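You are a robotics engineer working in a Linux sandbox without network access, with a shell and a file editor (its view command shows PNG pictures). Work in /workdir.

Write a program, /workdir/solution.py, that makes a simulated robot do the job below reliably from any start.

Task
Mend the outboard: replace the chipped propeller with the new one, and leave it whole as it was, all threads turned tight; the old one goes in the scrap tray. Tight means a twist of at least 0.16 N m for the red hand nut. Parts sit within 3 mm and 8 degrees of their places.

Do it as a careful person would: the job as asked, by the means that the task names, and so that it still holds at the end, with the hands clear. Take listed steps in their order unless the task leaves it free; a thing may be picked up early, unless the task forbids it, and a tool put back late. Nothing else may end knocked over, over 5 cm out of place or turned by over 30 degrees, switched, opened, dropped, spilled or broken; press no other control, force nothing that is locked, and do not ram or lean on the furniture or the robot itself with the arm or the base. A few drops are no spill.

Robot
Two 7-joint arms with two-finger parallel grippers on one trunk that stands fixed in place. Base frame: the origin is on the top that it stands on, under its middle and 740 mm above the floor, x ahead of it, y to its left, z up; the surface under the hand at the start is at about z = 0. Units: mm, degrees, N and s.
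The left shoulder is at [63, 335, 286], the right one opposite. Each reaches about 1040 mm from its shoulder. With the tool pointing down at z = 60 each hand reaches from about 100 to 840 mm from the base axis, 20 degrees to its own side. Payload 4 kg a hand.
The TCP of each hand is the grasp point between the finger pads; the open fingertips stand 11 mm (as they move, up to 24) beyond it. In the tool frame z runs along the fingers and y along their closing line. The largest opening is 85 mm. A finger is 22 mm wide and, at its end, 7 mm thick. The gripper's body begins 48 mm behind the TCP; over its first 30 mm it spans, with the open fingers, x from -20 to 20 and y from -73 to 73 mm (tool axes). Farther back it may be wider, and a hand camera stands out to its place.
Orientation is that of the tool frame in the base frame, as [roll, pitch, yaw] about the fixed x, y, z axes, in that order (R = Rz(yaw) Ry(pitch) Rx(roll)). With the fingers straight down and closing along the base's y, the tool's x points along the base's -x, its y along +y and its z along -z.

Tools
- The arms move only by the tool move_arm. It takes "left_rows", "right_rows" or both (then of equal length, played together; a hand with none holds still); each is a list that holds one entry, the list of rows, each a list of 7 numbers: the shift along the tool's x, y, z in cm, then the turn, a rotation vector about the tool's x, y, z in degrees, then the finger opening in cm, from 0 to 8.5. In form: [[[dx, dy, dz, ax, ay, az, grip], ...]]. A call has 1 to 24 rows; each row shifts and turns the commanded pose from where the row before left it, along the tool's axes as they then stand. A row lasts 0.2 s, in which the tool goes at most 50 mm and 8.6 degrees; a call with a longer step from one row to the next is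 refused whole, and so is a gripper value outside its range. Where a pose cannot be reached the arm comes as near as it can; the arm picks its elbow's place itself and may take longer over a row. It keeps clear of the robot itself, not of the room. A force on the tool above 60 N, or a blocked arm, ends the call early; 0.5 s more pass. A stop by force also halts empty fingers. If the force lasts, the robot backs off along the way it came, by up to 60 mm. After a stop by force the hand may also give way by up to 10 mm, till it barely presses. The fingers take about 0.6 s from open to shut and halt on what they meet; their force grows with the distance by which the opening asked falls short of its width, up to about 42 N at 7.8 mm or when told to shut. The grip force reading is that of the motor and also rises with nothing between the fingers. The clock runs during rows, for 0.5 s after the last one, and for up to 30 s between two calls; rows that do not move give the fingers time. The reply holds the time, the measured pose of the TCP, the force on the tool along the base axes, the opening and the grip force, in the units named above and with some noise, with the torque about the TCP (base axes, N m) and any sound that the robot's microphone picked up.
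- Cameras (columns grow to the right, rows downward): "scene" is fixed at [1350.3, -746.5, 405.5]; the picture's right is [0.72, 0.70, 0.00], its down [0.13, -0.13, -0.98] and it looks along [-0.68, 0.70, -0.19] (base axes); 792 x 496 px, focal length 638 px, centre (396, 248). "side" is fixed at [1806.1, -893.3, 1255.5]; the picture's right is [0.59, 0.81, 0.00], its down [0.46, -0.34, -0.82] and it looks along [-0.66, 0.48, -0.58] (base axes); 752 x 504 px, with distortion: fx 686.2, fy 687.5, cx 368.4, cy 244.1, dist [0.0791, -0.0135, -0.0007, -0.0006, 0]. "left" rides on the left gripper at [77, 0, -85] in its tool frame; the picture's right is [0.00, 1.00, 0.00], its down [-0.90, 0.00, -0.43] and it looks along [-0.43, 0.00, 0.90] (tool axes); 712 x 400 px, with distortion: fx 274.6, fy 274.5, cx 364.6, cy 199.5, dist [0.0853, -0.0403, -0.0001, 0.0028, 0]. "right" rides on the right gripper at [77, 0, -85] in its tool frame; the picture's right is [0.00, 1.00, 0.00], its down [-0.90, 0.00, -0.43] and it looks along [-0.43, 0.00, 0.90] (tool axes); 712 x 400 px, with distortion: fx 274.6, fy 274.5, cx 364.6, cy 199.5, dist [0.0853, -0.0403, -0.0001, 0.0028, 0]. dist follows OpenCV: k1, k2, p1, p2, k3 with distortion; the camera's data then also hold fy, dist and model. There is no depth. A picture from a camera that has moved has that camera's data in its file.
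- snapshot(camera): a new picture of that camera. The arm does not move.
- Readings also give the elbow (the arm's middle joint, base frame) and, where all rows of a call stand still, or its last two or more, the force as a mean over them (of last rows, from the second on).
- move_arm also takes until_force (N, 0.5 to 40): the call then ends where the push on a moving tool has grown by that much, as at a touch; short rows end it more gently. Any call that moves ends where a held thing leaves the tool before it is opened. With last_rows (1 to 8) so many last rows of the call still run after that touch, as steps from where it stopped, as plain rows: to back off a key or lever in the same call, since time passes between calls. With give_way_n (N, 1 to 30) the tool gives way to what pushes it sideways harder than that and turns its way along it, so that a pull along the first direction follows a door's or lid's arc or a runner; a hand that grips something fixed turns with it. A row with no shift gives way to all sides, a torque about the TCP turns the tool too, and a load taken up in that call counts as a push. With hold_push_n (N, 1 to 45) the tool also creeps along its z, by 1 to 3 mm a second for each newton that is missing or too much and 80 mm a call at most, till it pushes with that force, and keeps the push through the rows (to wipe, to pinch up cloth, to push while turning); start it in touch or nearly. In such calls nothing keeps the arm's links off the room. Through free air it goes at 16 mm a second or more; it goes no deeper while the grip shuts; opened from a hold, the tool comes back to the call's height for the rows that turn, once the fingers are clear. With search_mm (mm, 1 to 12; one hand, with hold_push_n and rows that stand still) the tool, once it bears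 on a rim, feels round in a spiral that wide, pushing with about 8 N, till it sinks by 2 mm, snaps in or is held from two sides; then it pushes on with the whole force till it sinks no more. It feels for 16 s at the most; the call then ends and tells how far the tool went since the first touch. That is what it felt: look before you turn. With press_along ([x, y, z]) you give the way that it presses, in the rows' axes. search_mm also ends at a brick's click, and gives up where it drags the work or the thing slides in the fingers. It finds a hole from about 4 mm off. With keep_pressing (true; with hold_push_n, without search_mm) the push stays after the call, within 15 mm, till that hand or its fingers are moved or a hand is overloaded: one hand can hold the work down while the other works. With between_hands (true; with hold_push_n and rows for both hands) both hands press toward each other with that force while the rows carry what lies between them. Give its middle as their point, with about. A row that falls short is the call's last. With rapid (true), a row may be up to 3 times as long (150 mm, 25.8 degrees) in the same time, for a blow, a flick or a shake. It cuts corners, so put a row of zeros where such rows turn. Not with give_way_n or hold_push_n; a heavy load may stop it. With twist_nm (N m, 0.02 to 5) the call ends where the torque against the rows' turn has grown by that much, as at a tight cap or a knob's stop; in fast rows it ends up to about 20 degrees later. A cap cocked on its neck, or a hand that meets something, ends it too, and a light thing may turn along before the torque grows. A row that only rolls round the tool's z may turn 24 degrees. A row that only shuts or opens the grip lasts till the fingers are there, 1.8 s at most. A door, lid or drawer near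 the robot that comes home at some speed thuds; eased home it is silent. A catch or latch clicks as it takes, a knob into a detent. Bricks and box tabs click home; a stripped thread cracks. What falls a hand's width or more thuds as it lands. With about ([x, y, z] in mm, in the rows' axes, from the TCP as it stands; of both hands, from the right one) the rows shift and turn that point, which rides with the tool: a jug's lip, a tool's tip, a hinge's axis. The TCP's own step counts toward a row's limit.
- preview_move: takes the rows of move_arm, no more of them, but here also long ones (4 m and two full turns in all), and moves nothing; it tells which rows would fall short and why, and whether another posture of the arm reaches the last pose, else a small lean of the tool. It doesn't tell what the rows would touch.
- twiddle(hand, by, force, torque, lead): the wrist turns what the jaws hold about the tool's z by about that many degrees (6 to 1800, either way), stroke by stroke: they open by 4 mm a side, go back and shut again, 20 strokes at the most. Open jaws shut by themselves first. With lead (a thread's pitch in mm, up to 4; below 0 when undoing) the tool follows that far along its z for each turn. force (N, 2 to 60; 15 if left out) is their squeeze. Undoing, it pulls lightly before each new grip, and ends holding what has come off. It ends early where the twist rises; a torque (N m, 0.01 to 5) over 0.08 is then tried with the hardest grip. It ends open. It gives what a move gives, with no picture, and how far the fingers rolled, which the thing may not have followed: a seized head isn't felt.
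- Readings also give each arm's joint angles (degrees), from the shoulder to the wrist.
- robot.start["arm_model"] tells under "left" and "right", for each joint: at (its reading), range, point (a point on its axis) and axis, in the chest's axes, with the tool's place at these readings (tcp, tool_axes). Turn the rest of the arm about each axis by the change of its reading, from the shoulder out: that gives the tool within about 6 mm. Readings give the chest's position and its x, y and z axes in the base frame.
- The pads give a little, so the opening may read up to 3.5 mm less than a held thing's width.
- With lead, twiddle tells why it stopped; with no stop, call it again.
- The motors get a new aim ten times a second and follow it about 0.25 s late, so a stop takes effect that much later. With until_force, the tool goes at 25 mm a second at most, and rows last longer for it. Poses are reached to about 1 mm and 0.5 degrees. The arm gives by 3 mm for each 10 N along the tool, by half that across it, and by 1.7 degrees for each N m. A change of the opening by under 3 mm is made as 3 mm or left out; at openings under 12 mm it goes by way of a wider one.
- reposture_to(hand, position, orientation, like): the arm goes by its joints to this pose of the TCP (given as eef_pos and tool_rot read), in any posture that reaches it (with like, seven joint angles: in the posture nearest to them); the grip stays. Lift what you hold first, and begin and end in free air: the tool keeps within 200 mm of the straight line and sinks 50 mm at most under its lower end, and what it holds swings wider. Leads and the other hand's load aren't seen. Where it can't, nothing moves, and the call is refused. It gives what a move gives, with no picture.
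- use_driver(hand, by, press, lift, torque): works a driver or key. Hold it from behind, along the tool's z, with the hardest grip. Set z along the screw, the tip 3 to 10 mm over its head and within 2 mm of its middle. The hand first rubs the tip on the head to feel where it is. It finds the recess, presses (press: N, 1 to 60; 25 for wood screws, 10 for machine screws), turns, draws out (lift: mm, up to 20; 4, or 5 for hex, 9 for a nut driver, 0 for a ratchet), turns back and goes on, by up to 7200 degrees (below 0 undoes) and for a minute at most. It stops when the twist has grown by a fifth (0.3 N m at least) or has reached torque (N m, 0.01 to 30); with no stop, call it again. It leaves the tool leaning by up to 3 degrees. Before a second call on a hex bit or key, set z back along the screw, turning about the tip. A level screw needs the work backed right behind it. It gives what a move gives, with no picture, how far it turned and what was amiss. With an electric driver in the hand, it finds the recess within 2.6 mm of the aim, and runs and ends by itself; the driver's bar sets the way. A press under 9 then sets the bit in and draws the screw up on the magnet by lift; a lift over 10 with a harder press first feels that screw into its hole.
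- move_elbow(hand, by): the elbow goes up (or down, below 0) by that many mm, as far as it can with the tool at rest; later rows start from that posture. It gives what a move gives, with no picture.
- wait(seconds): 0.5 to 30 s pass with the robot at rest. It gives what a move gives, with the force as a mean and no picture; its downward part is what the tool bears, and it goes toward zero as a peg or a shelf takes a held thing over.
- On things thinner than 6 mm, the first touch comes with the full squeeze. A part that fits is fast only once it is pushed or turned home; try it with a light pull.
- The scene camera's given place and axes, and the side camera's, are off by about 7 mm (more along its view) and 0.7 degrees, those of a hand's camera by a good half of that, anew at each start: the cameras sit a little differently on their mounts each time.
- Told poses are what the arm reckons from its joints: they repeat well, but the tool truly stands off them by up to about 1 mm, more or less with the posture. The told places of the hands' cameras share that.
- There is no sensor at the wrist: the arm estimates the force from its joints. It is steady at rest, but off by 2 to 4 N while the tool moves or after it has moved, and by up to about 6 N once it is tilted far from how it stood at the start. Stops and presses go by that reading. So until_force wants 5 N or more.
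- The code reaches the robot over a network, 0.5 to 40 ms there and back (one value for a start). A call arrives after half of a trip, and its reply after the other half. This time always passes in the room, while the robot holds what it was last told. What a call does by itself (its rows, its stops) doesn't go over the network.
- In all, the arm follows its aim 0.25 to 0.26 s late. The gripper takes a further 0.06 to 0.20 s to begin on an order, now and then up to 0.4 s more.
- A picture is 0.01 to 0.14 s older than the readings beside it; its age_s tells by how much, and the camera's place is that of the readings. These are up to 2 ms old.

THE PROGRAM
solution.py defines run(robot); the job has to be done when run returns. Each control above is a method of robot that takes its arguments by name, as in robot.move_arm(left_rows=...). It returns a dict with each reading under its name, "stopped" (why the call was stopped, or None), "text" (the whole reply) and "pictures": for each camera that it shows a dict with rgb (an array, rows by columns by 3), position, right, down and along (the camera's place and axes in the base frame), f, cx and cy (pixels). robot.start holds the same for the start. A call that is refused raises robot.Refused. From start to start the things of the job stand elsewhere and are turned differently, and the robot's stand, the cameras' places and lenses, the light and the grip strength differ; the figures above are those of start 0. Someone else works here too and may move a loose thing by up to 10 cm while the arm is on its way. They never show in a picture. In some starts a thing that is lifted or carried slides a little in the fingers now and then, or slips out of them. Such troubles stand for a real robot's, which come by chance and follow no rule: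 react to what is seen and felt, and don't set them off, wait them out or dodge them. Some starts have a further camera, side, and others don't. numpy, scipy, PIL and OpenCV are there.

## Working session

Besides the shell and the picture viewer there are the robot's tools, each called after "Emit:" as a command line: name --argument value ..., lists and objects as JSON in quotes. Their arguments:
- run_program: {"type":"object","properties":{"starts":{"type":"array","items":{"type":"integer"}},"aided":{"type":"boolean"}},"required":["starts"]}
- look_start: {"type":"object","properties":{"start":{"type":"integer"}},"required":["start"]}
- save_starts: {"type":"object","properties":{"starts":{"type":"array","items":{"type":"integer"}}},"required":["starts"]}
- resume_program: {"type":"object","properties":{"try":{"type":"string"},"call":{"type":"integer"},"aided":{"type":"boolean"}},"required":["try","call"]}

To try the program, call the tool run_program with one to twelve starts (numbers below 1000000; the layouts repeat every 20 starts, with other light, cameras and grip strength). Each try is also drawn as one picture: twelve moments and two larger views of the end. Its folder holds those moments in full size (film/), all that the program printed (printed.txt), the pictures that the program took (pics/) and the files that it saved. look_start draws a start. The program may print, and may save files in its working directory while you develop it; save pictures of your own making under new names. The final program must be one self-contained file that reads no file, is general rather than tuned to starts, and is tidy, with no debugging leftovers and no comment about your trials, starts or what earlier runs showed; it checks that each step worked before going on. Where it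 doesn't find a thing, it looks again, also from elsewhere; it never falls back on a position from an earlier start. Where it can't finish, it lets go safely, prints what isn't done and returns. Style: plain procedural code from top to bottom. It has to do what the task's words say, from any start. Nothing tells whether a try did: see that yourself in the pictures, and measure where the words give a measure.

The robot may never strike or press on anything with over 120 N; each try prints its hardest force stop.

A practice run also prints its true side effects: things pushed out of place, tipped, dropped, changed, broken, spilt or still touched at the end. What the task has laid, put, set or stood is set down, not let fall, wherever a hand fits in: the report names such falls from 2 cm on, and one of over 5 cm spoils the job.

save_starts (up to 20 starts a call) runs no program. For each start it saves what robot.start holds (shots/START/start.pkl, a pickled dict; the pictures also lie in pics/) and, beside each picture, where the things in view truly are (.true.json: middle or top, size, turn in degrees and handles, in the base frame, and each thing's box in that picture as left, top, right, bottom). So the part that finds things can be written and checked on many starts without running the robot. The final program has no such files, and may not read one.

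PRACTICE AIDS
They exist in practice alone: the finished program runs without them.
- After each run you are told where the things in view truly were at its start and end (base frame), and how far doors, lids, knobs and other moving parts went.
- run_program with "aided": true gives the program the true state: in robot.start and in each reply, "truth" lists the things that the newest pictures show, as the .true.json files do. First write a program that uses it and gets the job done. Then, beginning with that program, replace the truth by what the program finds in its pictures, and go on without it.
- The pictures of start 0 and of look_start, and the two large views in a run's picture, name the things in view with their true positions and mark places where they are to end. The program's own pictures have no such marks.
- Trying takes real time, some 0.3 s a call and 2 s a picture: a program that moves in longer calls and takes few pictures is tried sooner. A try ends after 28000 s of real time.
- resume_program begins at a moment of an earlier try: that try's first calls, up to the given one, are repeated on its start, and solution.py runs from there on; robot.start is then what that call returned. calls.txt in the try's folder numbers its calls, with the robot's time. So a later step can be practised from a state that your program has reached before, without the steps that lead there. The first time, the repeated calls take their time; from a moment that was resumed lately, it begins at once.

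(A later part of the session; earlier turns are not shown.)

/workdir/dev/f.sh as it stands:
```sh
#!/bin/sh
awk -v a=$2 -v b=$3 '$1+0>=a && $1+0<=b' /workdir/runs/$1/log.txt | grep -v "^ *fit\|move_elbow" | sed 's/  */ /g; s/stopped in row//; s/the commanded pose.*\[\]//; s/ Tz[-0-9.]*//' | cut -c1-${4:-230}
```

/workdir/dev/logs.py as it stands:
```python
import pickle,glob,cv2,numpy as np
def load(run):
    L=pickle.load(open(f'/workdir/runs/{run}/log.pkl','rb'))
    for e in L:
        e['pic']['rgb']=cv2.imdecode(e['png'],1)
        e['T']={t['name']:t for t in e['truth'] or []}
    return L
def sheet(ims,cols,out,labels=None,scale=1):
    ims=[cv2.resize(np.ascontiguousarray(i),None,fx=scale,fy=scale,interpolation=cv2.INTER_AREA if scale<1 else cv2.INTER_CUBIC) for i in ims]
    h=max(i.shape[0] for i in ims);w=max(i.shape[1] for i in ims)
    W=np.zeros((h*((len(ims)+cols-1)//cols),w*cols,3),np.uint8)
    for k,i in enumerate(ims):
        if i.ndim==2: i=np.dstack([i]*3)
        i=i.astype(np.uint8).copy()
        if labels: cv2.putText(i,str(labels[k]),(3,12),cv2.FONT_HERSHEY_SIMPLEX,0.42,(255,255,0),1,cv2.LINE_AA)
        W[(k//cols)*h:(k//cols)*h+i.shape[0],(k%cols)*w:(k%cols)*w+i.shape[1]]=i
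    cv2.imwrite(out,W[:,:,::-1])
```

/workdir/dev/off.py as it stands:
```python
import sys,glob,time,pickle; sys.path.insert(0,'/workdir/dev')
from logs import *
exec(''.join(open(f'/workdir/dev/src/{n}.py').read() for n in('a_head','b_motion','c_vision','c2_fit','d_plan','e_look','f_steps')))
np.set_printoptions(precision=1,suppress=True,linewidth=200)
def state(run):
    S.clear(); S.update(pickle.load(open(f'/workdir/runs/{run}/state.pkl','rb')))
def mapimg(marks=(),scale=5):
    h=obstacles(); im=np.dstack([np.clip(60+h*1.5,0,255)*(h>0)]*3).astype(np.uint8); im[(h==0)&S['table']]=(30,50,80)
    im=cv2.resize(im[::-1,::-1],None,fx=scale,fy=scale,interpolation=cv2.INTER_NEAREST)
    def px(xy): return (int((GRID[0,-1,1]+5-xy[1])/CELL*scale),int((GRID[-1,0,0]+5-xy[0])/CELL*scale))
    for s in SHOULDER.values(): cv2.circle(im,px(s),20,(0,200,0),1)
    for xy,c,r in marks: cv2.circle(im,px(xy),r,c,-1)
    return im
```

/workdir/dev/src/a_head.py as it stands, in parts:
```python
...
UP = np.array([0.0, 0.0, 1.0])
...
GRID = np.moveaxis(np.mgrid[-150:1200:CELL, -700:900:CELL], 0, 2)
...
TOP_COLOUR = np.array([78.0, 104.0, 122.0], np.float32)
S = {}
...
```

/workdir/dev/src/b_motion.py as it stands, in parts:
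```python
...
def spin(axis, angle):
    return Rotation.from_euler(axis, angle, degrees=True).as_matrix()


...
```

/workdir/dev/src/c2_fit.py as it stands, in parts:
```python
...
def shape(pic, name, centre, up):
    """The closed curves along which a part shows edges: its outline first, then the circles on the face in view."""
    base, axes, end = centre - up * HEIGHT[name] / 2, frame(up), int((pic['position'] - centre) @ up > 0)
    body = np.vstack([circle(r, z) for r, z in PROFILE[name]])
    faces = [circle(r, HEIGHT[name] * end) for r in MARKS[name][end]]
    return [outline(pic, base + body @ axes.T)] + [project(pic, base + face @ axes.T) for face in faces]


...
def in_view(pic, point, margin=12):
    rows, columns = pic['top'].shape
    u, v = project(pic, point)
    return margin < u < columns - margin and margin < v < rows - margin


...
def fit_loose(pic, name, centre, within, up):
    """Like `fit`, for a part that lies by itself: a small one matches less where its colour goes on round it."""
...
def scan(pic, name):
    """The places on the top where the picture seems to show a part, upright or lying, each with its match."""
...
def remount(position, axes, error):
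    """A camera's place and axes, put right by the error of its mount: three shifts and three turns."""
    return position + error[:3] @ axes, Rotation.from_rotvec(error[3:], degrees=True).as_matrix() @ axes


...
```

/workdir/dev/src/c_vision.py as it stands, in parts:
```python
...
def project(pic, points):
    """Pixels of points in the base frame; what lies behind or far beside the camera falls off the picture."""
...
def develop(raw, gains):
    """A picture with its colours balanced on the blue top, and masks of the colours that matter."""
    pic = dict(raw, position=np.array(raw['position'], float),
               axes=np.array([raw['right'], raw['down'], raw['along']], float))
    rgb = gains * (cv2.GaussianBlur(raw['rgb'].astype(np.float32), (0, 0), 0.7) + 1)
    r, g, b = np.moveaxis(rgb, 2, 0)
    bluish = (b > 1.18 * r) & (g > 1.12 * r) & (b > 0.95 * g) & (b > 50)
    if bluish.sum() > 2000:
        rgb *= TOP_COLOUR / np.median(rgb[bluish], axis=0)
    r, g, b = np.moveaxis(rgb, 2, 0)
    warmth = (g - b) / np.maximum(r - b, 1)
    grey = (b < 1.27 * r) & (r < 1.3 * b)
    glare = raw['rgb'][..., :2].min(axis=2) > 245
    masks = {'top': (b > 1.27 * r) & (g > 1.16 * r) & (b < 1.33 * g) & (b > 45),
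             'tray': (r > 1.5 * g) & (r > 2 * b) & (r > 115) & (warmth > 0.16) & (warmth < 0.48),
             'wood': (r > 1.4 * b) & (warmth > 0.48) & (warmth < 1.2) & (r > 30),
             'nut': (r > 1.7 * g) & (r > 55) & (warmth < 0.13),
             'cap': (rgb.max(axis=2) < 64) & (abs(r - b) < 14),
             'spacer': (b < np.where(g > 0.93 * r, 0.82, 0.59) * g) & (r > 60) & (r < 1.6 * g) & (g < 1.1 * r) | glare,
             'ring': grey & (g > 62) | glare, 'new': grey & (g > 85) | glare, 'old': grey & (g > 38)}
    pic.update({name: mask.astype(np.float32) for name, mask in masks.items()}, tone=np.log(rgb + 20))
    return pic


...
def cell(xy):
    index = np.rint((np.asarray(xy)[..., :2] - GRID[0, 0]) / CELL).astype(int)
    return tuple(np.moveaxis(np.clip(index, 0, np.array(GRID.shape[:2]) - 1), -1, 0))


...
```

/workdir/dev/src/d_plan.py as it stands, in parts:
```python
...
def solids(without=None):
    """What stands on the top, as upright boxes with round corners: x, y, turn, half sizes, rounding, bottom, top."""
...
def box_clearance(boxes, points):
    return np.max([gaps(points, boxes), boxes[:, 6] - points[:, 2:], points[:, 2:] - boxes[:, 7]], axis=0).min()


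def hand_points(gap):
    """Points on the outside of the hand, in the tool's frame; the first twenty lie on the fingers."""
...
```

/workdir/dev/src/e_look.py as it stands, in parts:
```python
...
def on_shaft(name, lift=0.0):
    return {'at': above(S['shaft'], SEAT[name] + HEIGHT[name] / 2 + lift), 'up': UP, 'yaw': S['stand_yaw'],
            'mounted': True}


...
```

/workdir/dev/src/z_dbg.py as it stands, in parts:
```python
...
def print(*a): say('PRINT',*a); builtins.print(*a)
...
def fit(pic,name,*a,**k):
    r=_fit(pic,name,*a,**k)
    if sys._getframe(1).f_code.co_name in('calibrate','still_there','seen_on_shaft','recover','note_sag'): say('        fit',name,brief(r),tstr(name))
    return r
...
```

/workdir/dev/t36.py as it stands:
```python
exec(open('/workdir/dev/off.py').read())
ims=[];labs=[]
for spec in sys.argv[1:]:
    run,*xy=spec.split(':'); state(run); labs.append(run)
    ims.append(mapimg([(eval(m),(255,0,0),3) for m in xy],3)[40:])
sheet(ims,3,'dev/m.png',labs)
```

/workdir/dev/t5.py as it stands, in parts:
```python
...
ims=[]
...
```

Emit:
run_program --starts '[400,401,402,403,404,405,406,407,408,409,410,411]' --aided true

```text
start 400: the program ran to its end; ended at 647 s after 338 calls; force stops 0; side effects: none; picture: runs/046_start400/film.png
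truly, at the start (base frame, mm): new propeller middle [406.0, -156.0, 26.0], turned 26.0 degrees; brass spacer middle [550.0, 30.0, 176.0], turned 0.0 degrees; zinc anode ring middle [550.0, 30.0, 188.0], turned 0.0 degrees; red hand nut middle [550.0, 30.0, 201.0], turned 0.0 degrees; black cone cap middle [550.0, 30.0, 225.0], turned 0.0 degrees; chipped propeller middle [554.0, 16.0, 144.0], turned 0.0 degrees; scrap tray top [825.0, -54.0, 4.0], turned -31.0 degrees; gear oil bottle middle [370.0, 410.0, 96.0], turned 0.0 degrees; marine grease tub middle [250.0, 390.0, 40.0], turned 0.0 degrees
truly, at the end (base frame, mm): new propeller middle [553.0, 16.0, 144.0], turned 0.0 degrees; brass spacer middle [551.0, 30.0, 176.0], turned -1.0 degrees; zinc anode ring middle [551.0, 30.0, 188.0], turned 0.0 degrees; red hand nut middle [550.0, 30.0, 201.0], turned -88.0 degrees; black cone cap middle [550.0, 30.0, 225.0], turned -28.0 degrees; chipped propeller middle [821.0, -68.0, 30.0], turned -25.0 degrees; scrap tray top [825.0, -54.0, 4.0], turned -31.0 degrees; gear oil bottle middle [370.0, 410.0, 96.0], turned 0.0 degrees; marine grease tub middle [250.0, 390.0, 40.0], turned 0.0 degrees
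The outboard is mended.

start 401: the program ran to its end; ended at 617 s after 321 calls; force stops 0; side effects: none; picture: runs/046_start401/film.png
truly, at the start (base frame, mm): new propeller middle [501.0, 402.0, 26.0], turned 45.0 degrees; brass spacer middle [330.0, 150.0, 176.0], turned -90.0 degrees; zinc anode ring middle [330.0, 150.0, 188.0], turned -90.0 degrees; red hand nut middle [330.0, 150.0, 201.0], turned -90.0 degrees; black cone cap middle [330.0, 150.0, 225.0], turned -90.0 degrees; chipped propeller middle [316.0, 146.0, 144.0], turned -90.0 degrees; scrap tray top [300.0, -108.0, 4.0], turned -83.0 degrees; leaflet middle [649.0, -117.0, 133.0], turned -88.0 degrees
truly, at the end (base frame, mm): new propeller middle [340.0, 140.0, 144.0], turned 30.0 degrees; brass spacer middle [331.0, 150.0, 176.0], turned -91.0 degrees; zinc anode ring middle [330.0, 150.0, 188.0], turned -150.0 degrees; red hand nut middle [330.0, 150.0, 201.0], turned -119.0 degrees; black cone cap middle [330.0, 150.0, 225.0], turned -92.0 degrees; chipped propeller middle [289.0, -107.0, 30.0], turned -106.0 degrees; scrap tray top [300.0, -108.0, 4.0], turned -83.0 degrees
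The outboard is mended.

start 402: the program ran to its end; ended at 608 s after 335 calls; force stops 0; side effects: none; picture: runs/046_start402/film.png
truly, at the start (base frame, mm): new propeller middle [408.0, -108.0, 26.0], turned -79.0 degrees; brass spacer middle [600.0, -20.0, 176.0], turned 0.0 degrees; zinc anode ring middle [600.0, -20.0, 188.0], turned 0.0 degrees; red hand nut middle [600.0, -20.0, 201.0], turned 0.0 degrees; black cone cap middle [600.0, -20.0, 225.0], turned 0.0 degrees; chipped propeller middle [604.0, -34.0, 144.0], turned 0.0 degrees; scrap tray top [848.0, -92.0, 4.0], turned -6.0 degrees; peg basket middle [240.0, -280.0, 20.0], turned -9.0 degrees; gear oil bottle middle [420.0, 360.0, 96.0], turned 0.0 degrees; marine grease tub middle [300.0, 340.0, 40.0], turned 0.0 degrees
truly, at the end (base frame, mm): new propeller middle [587.0, -17.0, 144.0], turned -120.0 degrees; brass spacer middle [600.0, -20.0, 176.0], turned -1.0 degrees; zinc anode ring middle [600.0, -20.0, 188.0], turned 0.0 degrees; red hand nut middle [600.0, -20.0, 201.0], turned -120.0 degrees; black cone cap middle [600.0, -20.0, 225.0], turned -31.0 degrees; chipped propeller middle [850.0, -106.0, 30.0], turned 2.0 degrees; scrap tray top [848.0, -92.0, 4.0], turned -6.0 degrees; gear oil bottle middle [420.0, 360.0, 96.0], turned 0.0 degrees; marine grease tub middle [300.0, 340.0, 40.0], turned 0.0 degrees
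The outboard is mended.

start 403: the program ran to its end; ended at 606 s after 332 calls; force stops 0; side effects: none; picture: runs/046_start403/film.png
truly, at the start (base frame, mm): new propeller middle [204.0, 96.0, 26.0], turned 25.0 degrees; brass spacer middle [550.0, 30.0, 176.0], turned 0.0 degrees; zinc anode ring middle [550.0, 30.0, 188.0], turned 0.0 degrees; red hand nut middle [550.0, 30.0, 201.0], turned 0.0 degrees; black cone cap middle [550.0, 30.0, 225.0], turned 0.0 degrees; chipped propeller middle [554.0, 16.0, 144.0], turned 0.0 degrees; scrap tray top [832.0, 30.0, 4.0], turned -5.0 degrees; gear oil bottle middle [370.0, 410.0, 96.0], turned 0.0 degrees
truly, at the end (base frame, mm): new propeller middle [553.0, 16.0, 144.0], turned 0.0 degrees; brass spacer middle [550.0, 30.0, 176.0], turned 60.0 degrees; zinc anode ring middle [550.0, 30.0, 188.0], turned 0.0 degrees; red hand nut middle [550.0, 30.0, 201.0], turned -90.0 degrees; black cone cap middle [550.0, 30.0, 225.0], turned 29.0 degrees; chipped propeller middle [827.0, 16.0, 30.0], turned -20.0 degrees; scrap tray top [832.0, 30.0, 4.0], turned -5.0 degrees; gear oil bottle middle [370.0, 410.0, 96.0], turned 0.0 degrees; marine grease tub middle [250.0, 390.0, 40.0], turned 0.0 degrees
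The outboard is mended.

start 404: the program ran to its end; ended at 3524 s after 1112 calls; force stops 0; side effects: none; picture: runs/046_start404/film.png
truly, at the start (base frame, mm): new propeller middle [247.0, 571.0, 26.0], turned -144.0 degrees; brass spacer middle [230.0, 250.0, 176.0], turned -90.0 degrees; zinc anode ring middle [230.0, 250.0, 188.0], turned -90.0 degrees; red hand nut middle [230.0, 250.0, 201.0], turned -90.0 degrees; black cone cap middle [230.0, 250.0, 225.0], turned -90.0 degrees; chipped propeller middle [216.0, 246.0, 144.0], turned -90.0 degrees; scrap tray top [231.0, 9.0, 4.0], turned -94.0 degrees; leaflet middle [545.0, -116.0, 133.0], turned -86.0 degrees; scrap tray middle [231.0, 9.0, 15.0], turned -94.0 degrees
truly, at the end (base frame, mm): new propeller middle [247.0, 571.0, 26.0], turned -144.0 degrees; brass spacer middle [470.0, 380.0, 6.0], turned -8.0 degrees; zinc anode ring middle [611.0, 484.0, 6.0], turned 131.0 degrees; red hand nut middle [411.0, 451.0, 8.0], turned -89.0 degrees; black cone cap middle [320.0, 460.0, 15.0], turned -108.0 degrees; chipped propeller middle [219.0, 17.0, 30.0], turned -136.0 degrees; scrap tray top [231.0, 9.0, 4.0], turned -94.0 degrees
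Stopped: the anode ring was not found
Not done: fetch the anode ring; put on the new propeller; put on the spacer; put on the anode ring; align the new propeller; screw on the hand nut; press on the cone cap

start 405: the program ran to its end; ended at 591 s after 321 calls; force stops 0; side effects: none; picture: runs/046_start405/film.png
truly, at the start (base frame, mm): new propeller middle [340.0, -63.0, 26.0], turned -108.0 degrees; brass spacer middle [550.0, -70.0, 176.0], turned 0.0 degrees; zinc anode ring middle [550.0, -70.0, 188.0], turned 0.0 degrees; red hand nut middle [550.0, -70.0, 201.0], turned 0.0 degrees; black cone cap middle [550.0, -70.0, 225.0], turned 0.0 degrees; chipped propeller middle [554.0, -84.0, 144.0], turned 0.0 degrees; scrap tray top [868.0, -115.0, 4.0], turned 32.0 degrees; gear oil bottle middle [370.0, 310.0, 96.0], turned 0.0 degrees
truly, at the end (base frame, mm): new propeller middle [536.0, -67.0, 144.0], turned -120.0 degrees; brass spacer middle [549.0, -70.0, 176.0], turned 0.0 degrees; zinc anode ring middle [549.0, -70.0, 188.0], turned 30.0 degrees; red hand nut middle [550.0, -70.0, 201.0], turned -119.0 degrees; black cone cap middle [550.0, -70.0, 225.0], turned 31.0 degrees; chipped propeller middle [870.0, -129.0, 30.0], turned 0.0 degrees; scrap tray top [868.0, -115.0, 4.0], turned 32.0 degrees; gear oil bottle middle [370.0, 310.0, 96.0], turned 0.0 degrees
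The outboard is mended.

start 406: the program ran to its end; ended at 604 s after 330 calls; force stops 0; side effects: none; picture: runs/046_start406/film.png
truly, at the start (base frame, mm): new propeller middle [250.0, -63.0, 26.0], turned -46.0 degrees; brass spacer middle [600.0, -70.0, 176.0], turned 0.0 degrees; zinc anode ring middle [600.0, -70.0, 188.0], turned 0.0 degrees; red hand nut middle [600.0, -70.0, 201.0], turned 0.0 degrees; black cone cap middle [600.0, -70.0, 225.0], turned 0.0 degrees; chipped propeller middle [604.0, -84.0, 144.0], turned 0.0 degrees; scrap tray top [912.0, -170.0, 4.0], turned -1.0 degrees; gear oil bottle middle [420.0, 310.0, 96.0], turned 0.0 degrees; marine grease tub middle [300.0, 290.0, 40.0], turned 0.0 degrees
truly, at the end (base frame, mm): new propeller middle [587.0, -67.0, 144.0], turned -120.0 degrees; brass spacer middle [600.0, -70.0, 176.0], turned -60.0 degrees; zinc anode ring middle [600.0, -70.0, 188.0], turned 0.0 degrees; red hand nut middle [600.0, -70.0, 201.0], turned -119.0 degrees; black cone cap middle [600.0, -70.0, 225.0], turned 59.0 degrees; chipped propeller middle [907.0, -190.0, 30.0], turned -4.0 degrees; scrap tray top [912.0, -170.0, 4.0], turned -1.0 degrees; gear oil bottle middle [420.0, 310.0, 96.0], turned 0.0 degrees; marine grease tub middle [300.0, 290.0, 40.0], turned 0.0 degrees
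The outboard is mended.

start 407: the program ran to its end; ended at 665 s after 376 calls; force stops 0; side effects: none; picture: runs/046_start407/film.png
truly, at the start (base frame, mm): new propeller middle [405.0, -59.0, 26.0], turned -166.0 degrees; brass spacer middle [600.0, -20.0, 176.0], turned 0.0 degrees; zinc anode ring middle [600.0, -20.0, 188.0], turned 0.0 degrees; red hand nut middle [600.0, -20.0, 201.0], turned 0.0 degrees; black cone cap middle [600.0, -20.0, 225.0], turned 0.0 degrees; chipped propeller middle [604.0, -34.0, 144.0], turned 0.0 degrees; scrap tray top [880.0, -99.0, 4.0], turned 20.0 degrees; peg basket middle [240.0, -280.0, 20.0], turned -9.0 degrees; gear oil bottle middle [420.0, 360.0, 96.0], turned 0.0 degrees; marine grease tub middle [300.0, 340.0, 40.0], turned 0.0 degrees
truly, at the end (base frame, mm): new propeller middle [610.0, -10.0, 144.0], turned 121.0 degrees; brass spacer middle [601.0, -20.0, 176.0], turned 1.0 degrees; zinc anode ring middle [600.0, -20.0, 188.0], turned 1.0 degrees; red hand nut middle [600.0, -20.0, 201.0], turned 6.0 degrees; black cone cap middle [600.0, -20.0, 225.0], turned 30.0 degrees; chipped propeller middle [883.0, -113.0, 30.0], turned 1.0 degrees; scrap tray top [880.0, -99.0, 4.0], turned 20.0 degrees; gear oil bottle middle [420.0, 360.0, 96.0], turned 0.0 degrees; marine grease tub middle [300.0, 340.0, 40.0], turned 0.0 degrees
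The outboard is mended.

start 408: the program ran to its end; ended at 667 s after 361 calls; force stops 0; side effects: none; picture: runs/046_start408/film.png
truly, at the start (base frame, mm): new propeller middle [351.0, -61.0, 26.0], turned 150.0 degrees; brass spacer middle [600.0, -20.0, 176.0], turned 0.0 degrees; zinc anode ring middle [600.0, -20.0, 188.0], turned 0.0 degrees; red hand nut middle [600.0, -20.0, 201.0], turned 0.0 degrees; black cone cap middle [600.0, -20.0, 225.0], turned 0.0 degrees; chipped propeller middle [604.0, -34.0, 144.0], turned 0.0 degrees; scrap tray top [820.0, -121.0, 4.0], turned -15.0 degrees; peg basket middle [240.0, -280.0, 20.0], turned -9.0 degrees; gear oil bottle middle [420.0, 360.0, 96.0], turned 0.0 degrees
truly, at the end (base frame, mm): new propeller middle [610.0, -9.0, 144.0], turned 120.0 degrees; brass spacer middle [599.0, -20.0, 176.0], turned 0.0 degrees; zinc anode ring middle [600.0, -20.0, 188.0], turned 1.0 degrees; red hand nut middle [600.0, -20.0, 201.0], turned -89.0 degrees; black cone cap middle [600.0, -20.0, 225.0], turned 32.0 degrees; chipped propeller middle [823.0, -135.0, 30.0], turned -1.0 degrees; scrap tray top [820.0, -121.0, 4.0], turned -15.0 degrees; gear oil bottle middle [420.0, 360.0, 96.0], turned 0.0 degrees; marine grease tub middle [300.0, 340.0, 40.0], turned 0.0 degrees
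The outboard is mended.

start 409: the program ran to its end; ended at 604 s after 326 calls; force stops 0; side effects: none; picture: runs/046_start409/film.png
truly, at the start (base frame, mm): new propeller middle [436.0, 431.0, 26.0], turned 56.0 degrees; brass spacer middle [330.0, 150.0, 176.0], turned -90.0 degrees; zinc anode ring middle [330.0, 150.0, 188.0], turned -90.0 degrees; red hand nut middle [330.0, 150.0, 201.0], turned -90.0 degrees; black cone cap middle [330.0, 150.0, 225.0], turned -90.0 degrees; chipped propeller middle [316.0, 146.0, 144.0], turned -90.0 degrees; scrap tray top [339.0, -80.0, 4.0], turned -87.0 degrees
truly, at the end (base frame, mm): new propeller middle [340.0, 140.0, 144.0], turned 29.0 degrees; brass spacer middle [331.0, 150.0, 176.0], turned -1.0 degrees; zinc anode ring middle [330.0, 151.0, 188.0], turned -91.0 degrees; red hand nut middle [330.0, 150.0, 201.0], turned -151.0 degrees; black cone cap middle [330.0, 150.0, 225.0], turned -30.0 degrees; chipped propeller middle [327.0, -81.0, 30.0], turned -100.0 degrees; scrap tray top [339.0, -80.0, 4.0], turned -87.0 degrees
The outboard is mended.

start 410: the program ran to its end; ended at 596 s after 319 calls; force stops 0; side effects: none; picture: runs/046_start410/film.png
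truly, at the start (base frame, mm): new propeller middle [316.0, 321.0, 26.0], turned 178.0 degrees; brass spacer middle [280.0, 100.0, 176.0], turned -90.0 degrees; zinc anode ring middle [280.0, 100.0, 188.0], turned -90.0 degrees; red hand nut middle [280.0, 100.0, 201.0], turned -90.0 degrees; black cone cap middle [280.0, 100.0, 225.0], turned -90.0 degrees; chipped propeller middle [266.0, 96.0, 144.0], turned -90.0 degrees; scrap tray top [280.0, -163.0, 4.0], turned -101.0 degrees; leaflet middle [595.0, -170.0, 133.0], turned -97.0 degrees; scrap tray middle [280.0, -163.0, 15.0], turned -101.0 degrees
truly, at the end (base frame, mm): new propeller middle [284.0, 113.0, 144.0], turned 150.0 degrees; brass spacer middle [280.0, 100.0, 176.0], turned -64.0 degrees; zinc anode ring middle [280.0, 101.0, 188.0], turned -92.0 degrees; red hand nut middle [280.0, 100.0, 201.0], turned 150.0 degrees; black cone cap middle [280.0, 100.0, 225.0], turned -90.0 degrees; chipped propeller middle [269.0, -161.0, 30.0], turned -110.0 degrees; scrap tray top [280.0, -163.0, 4.0], turned -101.0 degrees
The outboard is mended.

start 411: the program ran to its end; ended at 597 s after 323 calls; force stops 0; side effects: none; picture: runs/046_start411/film.png
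truly, at the start (base frame, mm): new propeller middle [228.0, 7.0, 26.0], turned -61.0 degrees; brass spacer middle [600.0, -20.0, 176.0], turned 0.0 degrees; zinc anode ring middle [600.0, -20.0, 188.0], turned 0.0 degrees; red hand nut middle [600.0, -20.0, 201.0], turned 0.0 degrees; black cone cap middle [600.0, -20.0, 225.0], turned 0.0 degrees; chipped propeller middle [604.0, -34.0, 144.0], turned 0.0 degrees; scrap tray top [934.0, -86.0, 4.0], turned 33.0 degrees; gear oil bottle middle [420.0, 360.0, 96.0], turned 0.0 degrees; marine grease tub middle [300.0, 340.0, 40.0], turned 0.0 degrees
truly, at the end (base frame, mm): new propeller middle [587.0, -17.0, 144.0], turned -120.0 degrees; brass spacer middle [600.0, -20.0, 176.0], turned 91.0 degrees; zinc anode ring middle [600.0, -20.0, 188.0], turned 1.0 degrees; red hand nut middle [600.0, -20.0, 201.0], turned -119.0 degrees; black cone cap middle [600.0, -20.0, 225.0], turned 30.0 degrees; chipped propeller middle [935.0, -99.0, 30.0], turned 0.0 degrees; scrap tray top [934.0, -86.0, 4.0], turned 33.0 degrees; gear oil bottle middle [420.0, 360.0, 96.0], turned 0.0 degrees; marine grease tub middle [300.0, 340.0, 40.0], turned 0.0 degrees
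The outboard is mended.
```

```bash
cd /workdir && python dev/rec.py 046 | cut -c1-220
```

```text
046_start400 OK no.15 [t0 m.49]
046_start401 OK [t0 m.49]
046_start402 OK [t0 m.50]
046_start403 OK [t0 m.44]
046_start404 FAIL [t0 m.45] 
    218.4 recover(nut): [t0 m.45] 
    288.6 recover(ring): no.03 no.05 no.12 no.00 no.00 no.11 no.11 no.11 no.00 no.12 no.00 no.00 no.05 no.00 no.00 no.13 no.00 no.15 no.11 no.12 no.00 no.07 no.06 no.04 no.14 no.13 no.12 no.12 no.12 no.14 travelStuck no.
   !! PRINT Stopped: the anode ring was not found
046_start405 OK [t0 m.48]
046_start406 OK [t0 m.53]
046_start407 OK [t0 m.46] 
    235.2 recover(nut):
046_start408 OK [t0 m.51] 
    331.9 recover(new): [t0 m.51]
046_start409 OK [t0 m.43]
046_start410 OK [t0 m.45]
046_start411 OK [t0 m.50]
```

```bash
cd /workdir && sh dev/f.sh 046_start404 270 700 215 | grep -v "< travel\|examine" | head -40; cat dev/v3.py; python dev/t36.py 046_start404:611,484
```

```text
 273.4 < lower(25.36) = -0.06 | l [409.9,450.5,25.3] [19,0] F[-0.2,-1.0,2.1] gap33.3 j[-17,36,4,121,-5,23,6] T[411.0,451.0,8.0] y-89.0 t0
 275.7 < release(nut {at=[410.0, 450.0, 8.1] up=[0.0, 0.0, 1.0] yaw=33.92}) = None | l [409.7,450.5,81.1] [19,0] F[-0.1,-0.6,-0.6] gap58.0 j[-16,28,5,119,-4,33,5] T[411.0,451.0,8.0] y-89.0 t0
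 275.7 < park(nut) = None | l [409.7,450.5,81.1] [19,0] F[-0.1,-0.6,-0.6] gap58.0 j[-16,28,5,119,-4,33,5] T[411.0,451.0,8.0] y-89.0 t0
 275.7 < set_aside(nut) = True | l [409.7,450.5,81.1] [19,0] F[-0.1,-0.6,-0.6] gap58.0 j[-16,28,5,119,-4,33,5] T[411.0,451.0,8.0] y-89.0 t0
 275.7 > set_aside(ring)
 283.1 < reach_shaft(ring -15.00 0.00) = None | l [229.8,250.0,207.3] [-15,0] F[0.5,-1.0,1.4] gap61.9 j[8,-9,-15,135,-3,54,-6] T[230.0,250.0,188.0] y-90.0 t0
 284.3 < shut_on(ring) = None | l [230.1,249.8,207.3] [-15,0] F[0.6,-1.1,1.6] gap37.7 j[8,-9,-15,135,-3,54,-6] T[230.0,250.0,188.0] y-90.0 t0
 285.8 < take_off(ring 0.00) = None | l [230.7,249.9,262.0] [-15,0] F[0.5,-1.0,-2.1] gap37.7 j[8,-14,-13,126,-3,67,-4] T[231.0,250.0,242.0] y-90.0 t0
 285.8 < parking_spot(ring 0) = ([470.0, 380.0] 66.95) | T[231.0,250.0,242.0] y-90.0 t0
 288.6 call137 move_arm {} STOP: 11 (left hand): the held thing left the tool; the commanded pose is now the ['heard: thud'] l [388.8,304.2,242.6] [37,-1] F[-1.8,-0.9,-0.1] gap0.0 j[-2,8,-7,111,1,62,-42] T[577.0,461
 288.6 < park(ring) = EXC Lost | l [388.8,304.2,242.6] [37,-1] F[-1.8,-0.9,-0.1] gap0.0 j[-2,8,-7,111,1,62,-42] T[577.0,461.0,20.0] y-118.0 t85
 288.6 < set_aside(ring) = EXC Lost | l [388.8,304.2,242.6] [37,-1] F[-1.8,-0.9,-0.1] gap0.0 j[-2,8,-7,111,1,62,-42] T[577.0,461.0,20.0] y-118.0 t85
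 288.6 > recover(ring)
 291.2 > find(ring [388.8, 304.2, 242.6])
 333.7 < fit_pose((pic pic pic) ring [413.7, 251.6, 31.2]) = {at=[404.4, 251.4, 23.2] up=[-0.9, 0.1, 0.4] match=0.03} | T[611.0,484.0,6.0] y131.0 t0
 352.3 < fit_pose((pic pic pic) ring [407.3, 219.0, 31.2]) = {at=[394.2, 227.4, 38.5] up=[0.1, -1.0, -0.0] match=0.05} | T[611.0,484.0,6.0] y131.0 t0
 373.2 < fit_pose((pic pic pic) ring [225.2, 507.6, 19.2]) = {at=[216.7, 508.6, 24.1] up=[-0.9, -0.1, 0.4] match=0.12} | T[611.0,484.0,6.0] y131.0 t0
 436.8 < fit_pose((pic pic pic) ring [154.4, 66.9, 23.2]) = {at=[154.4, 66.9, 23.2] up=[0.3, 0.0, 0.9] match=0.00} | T[611.0,484.0,6.0] y131.0 t0
 458.1 < fit_pose((pic pic pic) ring [48.1, 184.0, 19.2]) = {at=[48.1, 184.0, 19.2] up=[0.3, 0.0, 0.9] match=0.00} | T[611.0,484.0,6.0] y131.0 t0
 525.8 < fit_pose((pic pic pic) ring [-23.2, 31.8, 19.2]) = {at=[-1.3, 43.6, 52.1] up=[0.0, -0.8, 0.5] match=0.11} | T[611.0,484.0,6.0] y131.0 t0
 551.9 < fit_pose((pic pic pic) ring [303.3, 562.2, 19.2]) = {at=[315.0, 549.1, 16.6] up=[-0.1, -0.9, 0.4] match=0.11} | T[611.0,484.0,6.0] y131.0 t0
 621.1 < fit_pose((pic pic pic) ring [398.3, 356.4, 19.2]) = {at=[398.3, 356.4, 19.2] up=[0.3, 0.0, 0.9] match=0.00} | T[611.0,484.0,6.0] y131.0 t0
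 647.3 < fit_pose((pic pic pic) ring [95.9, 353.8, 19.2]) = {at=[97.1, 341.0, 1.2] up=[-0.9, -0.4, 0.3] match=0.12} | T[611.0,484.0,6.0] y131.0 t0
 664.9 < fit_pose((pic pic) ring [347.7, 291.9, 31.2]) = {at=[347.7, 291.9, 31.2] up=[0.3, 0.0, 0.9] match=0.00} | T[611.0,484.0,6.0] y131.0 t0
# views of pictures taken before given times: run t1,t2 n
exec(open('/workdir/dev/off.py').read())
ims=[];labs=[]
for spec in sys.argv[2:]:
    r,t,n=spec.split(':'); L=load(r)
    for e in [e for e in L if e['t']<=float(t)+0.01][-int(n):]:
        ims.append(e['pic']['rgb']); labs.append(f"{r} {e['t']}")
sheet(ims,3,'dev/m.png',labs,float(sys.argv[1]))
```

View /workdir/runs/046_start404/film.png

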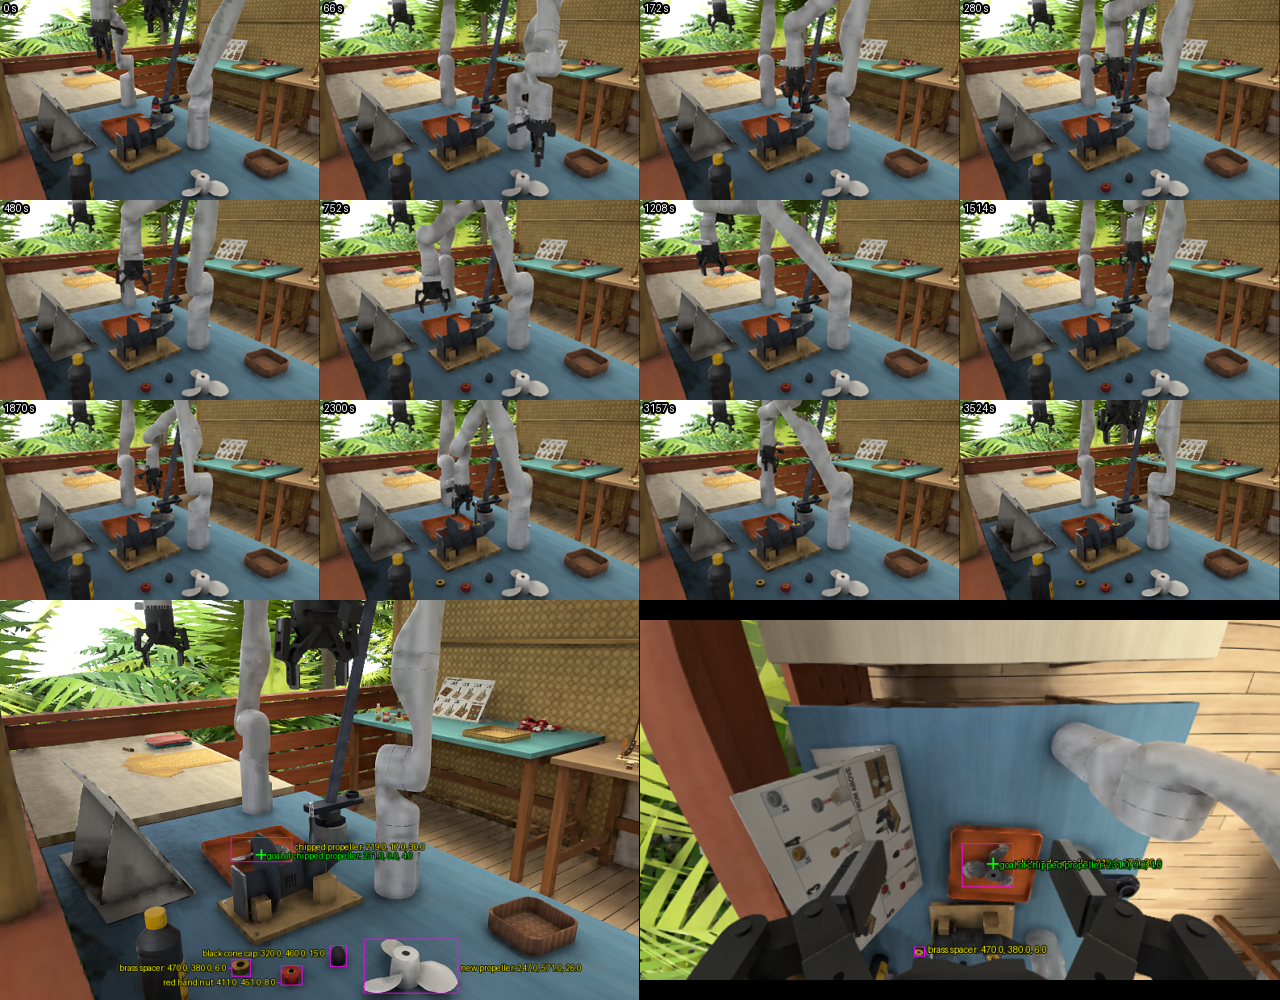

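```bash
cd /workdir && cat > dev/t39.py <<'E'
exec(open('/workdir/dev/off.py').read())
run='046_start404'; state(run); L=load(run); T=np.array([611,484,6.]); ims=[];labs=[]
for e in L:
    if e['t']<289 or e['t']>1500: continue
    pic=develop(e['pic'],S['gains'][e['cam']]); pic['position'],pic['axes']=remount(pic['position'],pic['axes'],e['mount'])
    if in_view(pic,T):
        u,v=project(pic,T).astype(int); c,m=fit_loose(pic,'ring',T,10,UP)
        d=np.linalg.norm((pic['position']-T)[:2])/pic['position'][2]
        crop=lambda im: cv2.getRectSubPix(im,(90,90),(float(u),float(v)))
        ims.append(np.hstack([crop(e['pic']['rgb']),np.dstack([crop(pic['ring'])*255]*3)]).astype(np.uint8)); labs.append(f"{e['t']:.0f} m{m:.2f} d{d:.1f} {fit(pic,'ring',T,10)[1]:.2f}")
print(len(ims),S['table'][cell(T)],S['heights'][cell(T)])
sheet(ims[:36],6,'dev/m.png',labs,1.2)
im=cv2.imread('dev/m.png'); mp=mapimg([(T,(0,0,255),4)]+[(xy,(0,255,255),2) for xy in GRID[::25,::25][S['table'][::25,::25]]],4)
W=np.zeros((im.shape[0]+mp.shape[0],max(im.shape[1],mp.shape[1]),3),np.uint8); W[:im.shape[0],:im.shape[1]]=im; W[im.shape[0]:,:mp.shape[1]]=mp; cv2.imwrite('dev/m.png',W)
E
python dev/t39.py
```

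```text
36 True 30.0
```

View /workdir/dev/m.png

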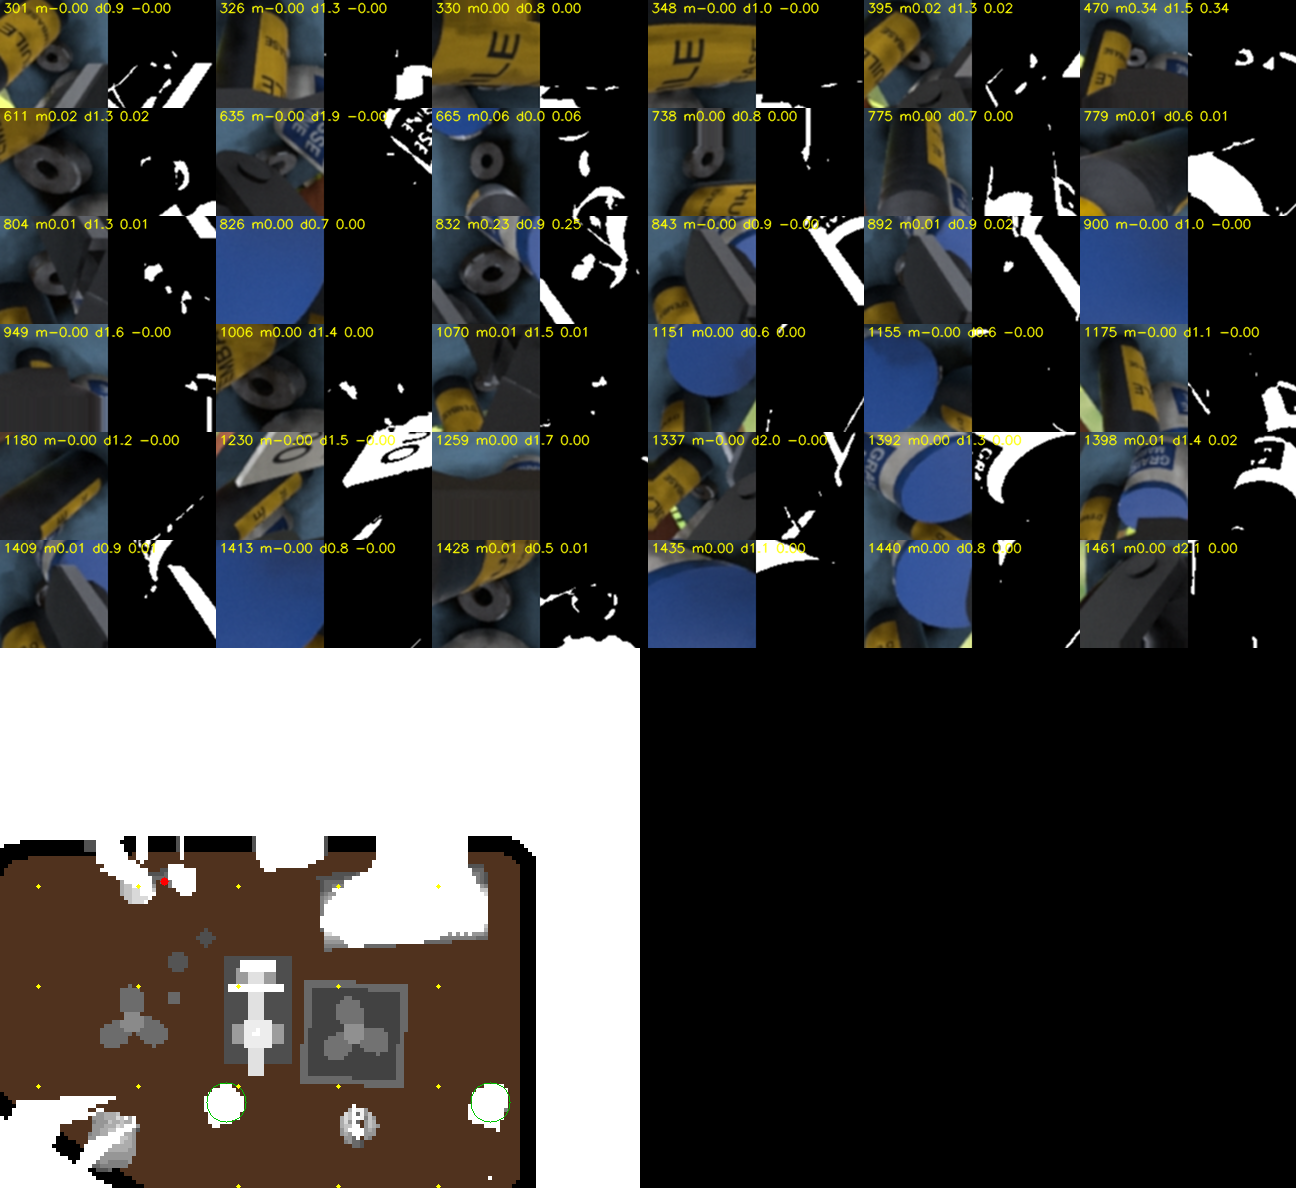

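```bash
cd /workdir && cat dev/t34.py; cat > dev/t40.py <<'E'
exec(open('/workdir/dev/off.py').read())
def shade_of(pic):
    g=np.exp(pic['tone'][...,1])-20; top=cv2.erode(pic['top'],np.ones((3,3),np.uint8))
    blur=lambda im: cv2.blur(im,(61,61))
    return np.minimum((blur(top*g)+0.02*104)/(blur(top)+0.02)/104,1)
def remask(pic,raw,k):
    rgb=np.exp(pic['tone'])-20; r,g,b=np.moveaxis(rgb,2,0); grey=(b<1.27*r)&(r<1.3*b); glare=raw['rgb'][...,:2].min(axis=2)>245
    return dict(pic,ring=(grey&(g>k*shade_of(pic))|glare).astype(np.float32))
rows=[]
for r in sorted(glob.glob('/workdir/runs/03[1-7]_start*')+glob.glob('/workdir/runs/04[16]_start*')):
    run=r.split('/')[-1]
    try: state(run); L=load(run); S['gains']
    except Exception: continue
    for e in L:
        t=e['T'].get('zinc anode ring')
        if not t or 'centre' not in t or e['held']=='ring' or not('ring' in e['tag'] or 'pictures_of' in e['tag']) or t['tilt'] not in (0,1,179,180) or t['centre'][2]>30: continue
        T=np.array(t['centre'],float)
        pic=develop(e['pic'],S['gains'][e['cam']]); pic['position'],pic['axes']=remount(pic['position'],pic['axes'],e['mount'])
        if not in_view(pic,T,25) or np.linalg.norm((pic['position']-T)[:2])>pic['position'][2]: continue
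        rows.append((run,e['t'],fit_loose(pic,'ring',T,6,UP)[1],*[fit_loose(remask(pic,e['pic'],k),'ring',T,6,UP)[1] for k in (62,52)]))
A=np.array([r[2:] for r in rows]); print(len(A),(A>0.2).mean(axis=0)*100,np.median(A,axis=0)*100)
for r in rows:
    if abs(r[2]-r[3])>0.1: print(r[0],r[1],np.array(r[2:])*100)
E
timeout 550 python dev/t40.py | head -60
```

```text
import glob,re,collections,math
D=collections.defaultdict(list)
for f in glob.glob('/workdir/runs/0[23]*/log.txt'):
    run=f.split('/')[-2]
    if run[:3]<'027': continue
    L=open(f).read().split('\n')
    for i,l in enumerate(L):
        m=re.match(r'\s+fit (\w+) \((\[.*?\]) (-?[\d.]+)\) T(\[.*?\])',l)
        if not m: continue
        nxt=next((x for x in L[i+1:i+30] if re.search(r'< (still_there|seen_on_shaft|calibrate|thread_on|recover|examine)',x)),'')
        k=re.search(r'< (\w+)',nxt); k=k[1] if k else '?'
        err=math.dist(eval(m[2])[:2],eval(m[4])[:2])
        D[k,m[1],err<6].append((float(m[3]),run[:3]+'_'+run.split('start')[1]))
for k in sorted(D):
    v=sorted(D[k]); print(k,len(v),v[:4] if k[2] else v[::-1][:4])
197 [84.3 86.3 86.3] [55.2 55.2 55.2]
046_start404 301.4 [-0.  35.3 34.9]
046_start404 664.9 [ 6.3 63.6 62.3]
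046_start404 832.4 [22.5 46.6 46.6]
046_start404 1428.0 [ 1.2 36.8 38. ]
046_start404 2865.4 [13.5 48.1 47.3]
```

```bash
cd /workdir && python - <<'E'
p='dev/src/c_vision.py'; s=open(p).read()
def rep(a,b):
    global s
    assert s.count(a)==1,a
    s=s.replace(a,b)
rep("""    masks = {'top': (b > 1.27 * r) & (g > 1.16 * r) & (b < 1.33 * g) & (b > 45),
""","""    top = ((b > 1.27 * r) & (g > 1.16 * r) & (b < 1.33 * g) & (b > 45)).astype(np.float32)
    light = np.minimum((cv2.blur(top * g, (61, 61)) + 2) / (cv2.blur(top, (61, 61)) * TOP_COLOUR[1] + 2), 1)
    masks = {'top': top,
""")
rep("'ring': grey & (g > 62) | glare","'ring': grey & (g > 62 * light) | glare")
open(p,'w').write(s)
E
cat > dev/t41.py <<'E'
exec(open('/workdir/dev/off.py').read())
# scan hits for the ring: true and false, new mask against old
for run,t0,t1 in (('046_start404',289,900),('041_start369',0,1500)):
    state(run); L=load(run); tr=[];fa=[];tro=[];fao=[];T=None
    for e in L:
        t=e['T'].get('zinc anode ring')
        if t and 'centre' in t: T=np.array(t['centre'],float)
        if not(t0<e['t']<t1) or 'pictures_of' not in e['tag'] or T is None or T[2]>40: continue
        pic=develop(e['pic'],S['gains'][e['cam']]); pic['position'],pic['axes']=remount(pic['position'],pic['axes'],e['mount'])
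        rgb=np.exp(pic['tone'])-20; r,g,b=np.moveaxis(rgb,2,0)
        old=dict(pic,ring=((b<1.27*r)&(r<1.3*b)&(g>62)|(e['pic']['rgb'][...,:2].min(axis=2)>245)).astype(np.float32))
        for p,a,b_ in ((pic,tr,fa),(old,tro,fao)):
            for at,m in scan(p,'ring'):
                if m>0.18: (a if np.linalg.norm((at-T)[:2])<20 else b_).append(round(float(m),2))
        if len(fa)>150: break
    print(run,'new true',sorted(tr)[::-1][:8],'false',len(fa),sorted(fa)[::-1][:5],'| old true',sorted(tro)[::-1][:8],'false',len(fao),sorted(fao)[::-1][:5],flush=True)
E
timeout 570 python dev/t41.py
```

```text
046_start404 new true [0.35] false 155 [0.56, 0.56, 0.5, 0.5, 0.47] | old true [] false 172 [0.56, 0.56, 0.5, 0.5, 0.48]
```

```bash
cd /workdir && cat > dev/t42.py <<'E'
exec(open('/workdir/dev/off.py').read())
run='046_start404'; state(run); L=load(run); ims=[];labs=[]; T=np.array([611,484,6.])
S['places']={n:on_shaft(n) for n in ('spacer','old')}|{n:S['places'][n] for n in ('cap','nut','new')}
t0=time.time()
for e in [e for e in L if 289<e['t']<420][:18]:
    pic=develop(e['pic'],S['gains'][e['cam']]); pic['position'],pic['axes']=remount(pic['position'],pic['axes'],e['mount'])
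    ax=spin('xyz',e['rot']); f=hand_points(e['gap'])[:20]; hid=np.zeros_like(pic['top'])
    for side in (-1,1):
        c=project(pic,np.array(e['pos'])+f[side*f[:,1]>0]@ax.T).astype(np.int32); cv2.fillConvexPoly(hid,cv2.convexHull(c[c[:,0]>-5000]),1)
    pic['ring']*=1-hid
    for at,m in sorted(scan(pic,'ring'),key=lambda s:-s[1])[:3]:
        if m>0.2:
            u,v=project(pic,at); ims.append(cv2.getRectSubPix(e['pic']['rgb'],(100,100),(float(u),float(v))))
            sight=pic['position']-at; line=at+np.linspace(25*sight/np.linalg.norm(sight),sight,40)
            labs.append(f"{e['t']:.0f} m{m:.2f} c{box_clearance(solids(),line):.0f}")
print(time.time()-t0,len(ims)); sheet(ims[:40],8,'dev/m.png',labs,1.3)
E
timeout 570 python dev/t42.py
```

```text
100.22818613052368 11
```

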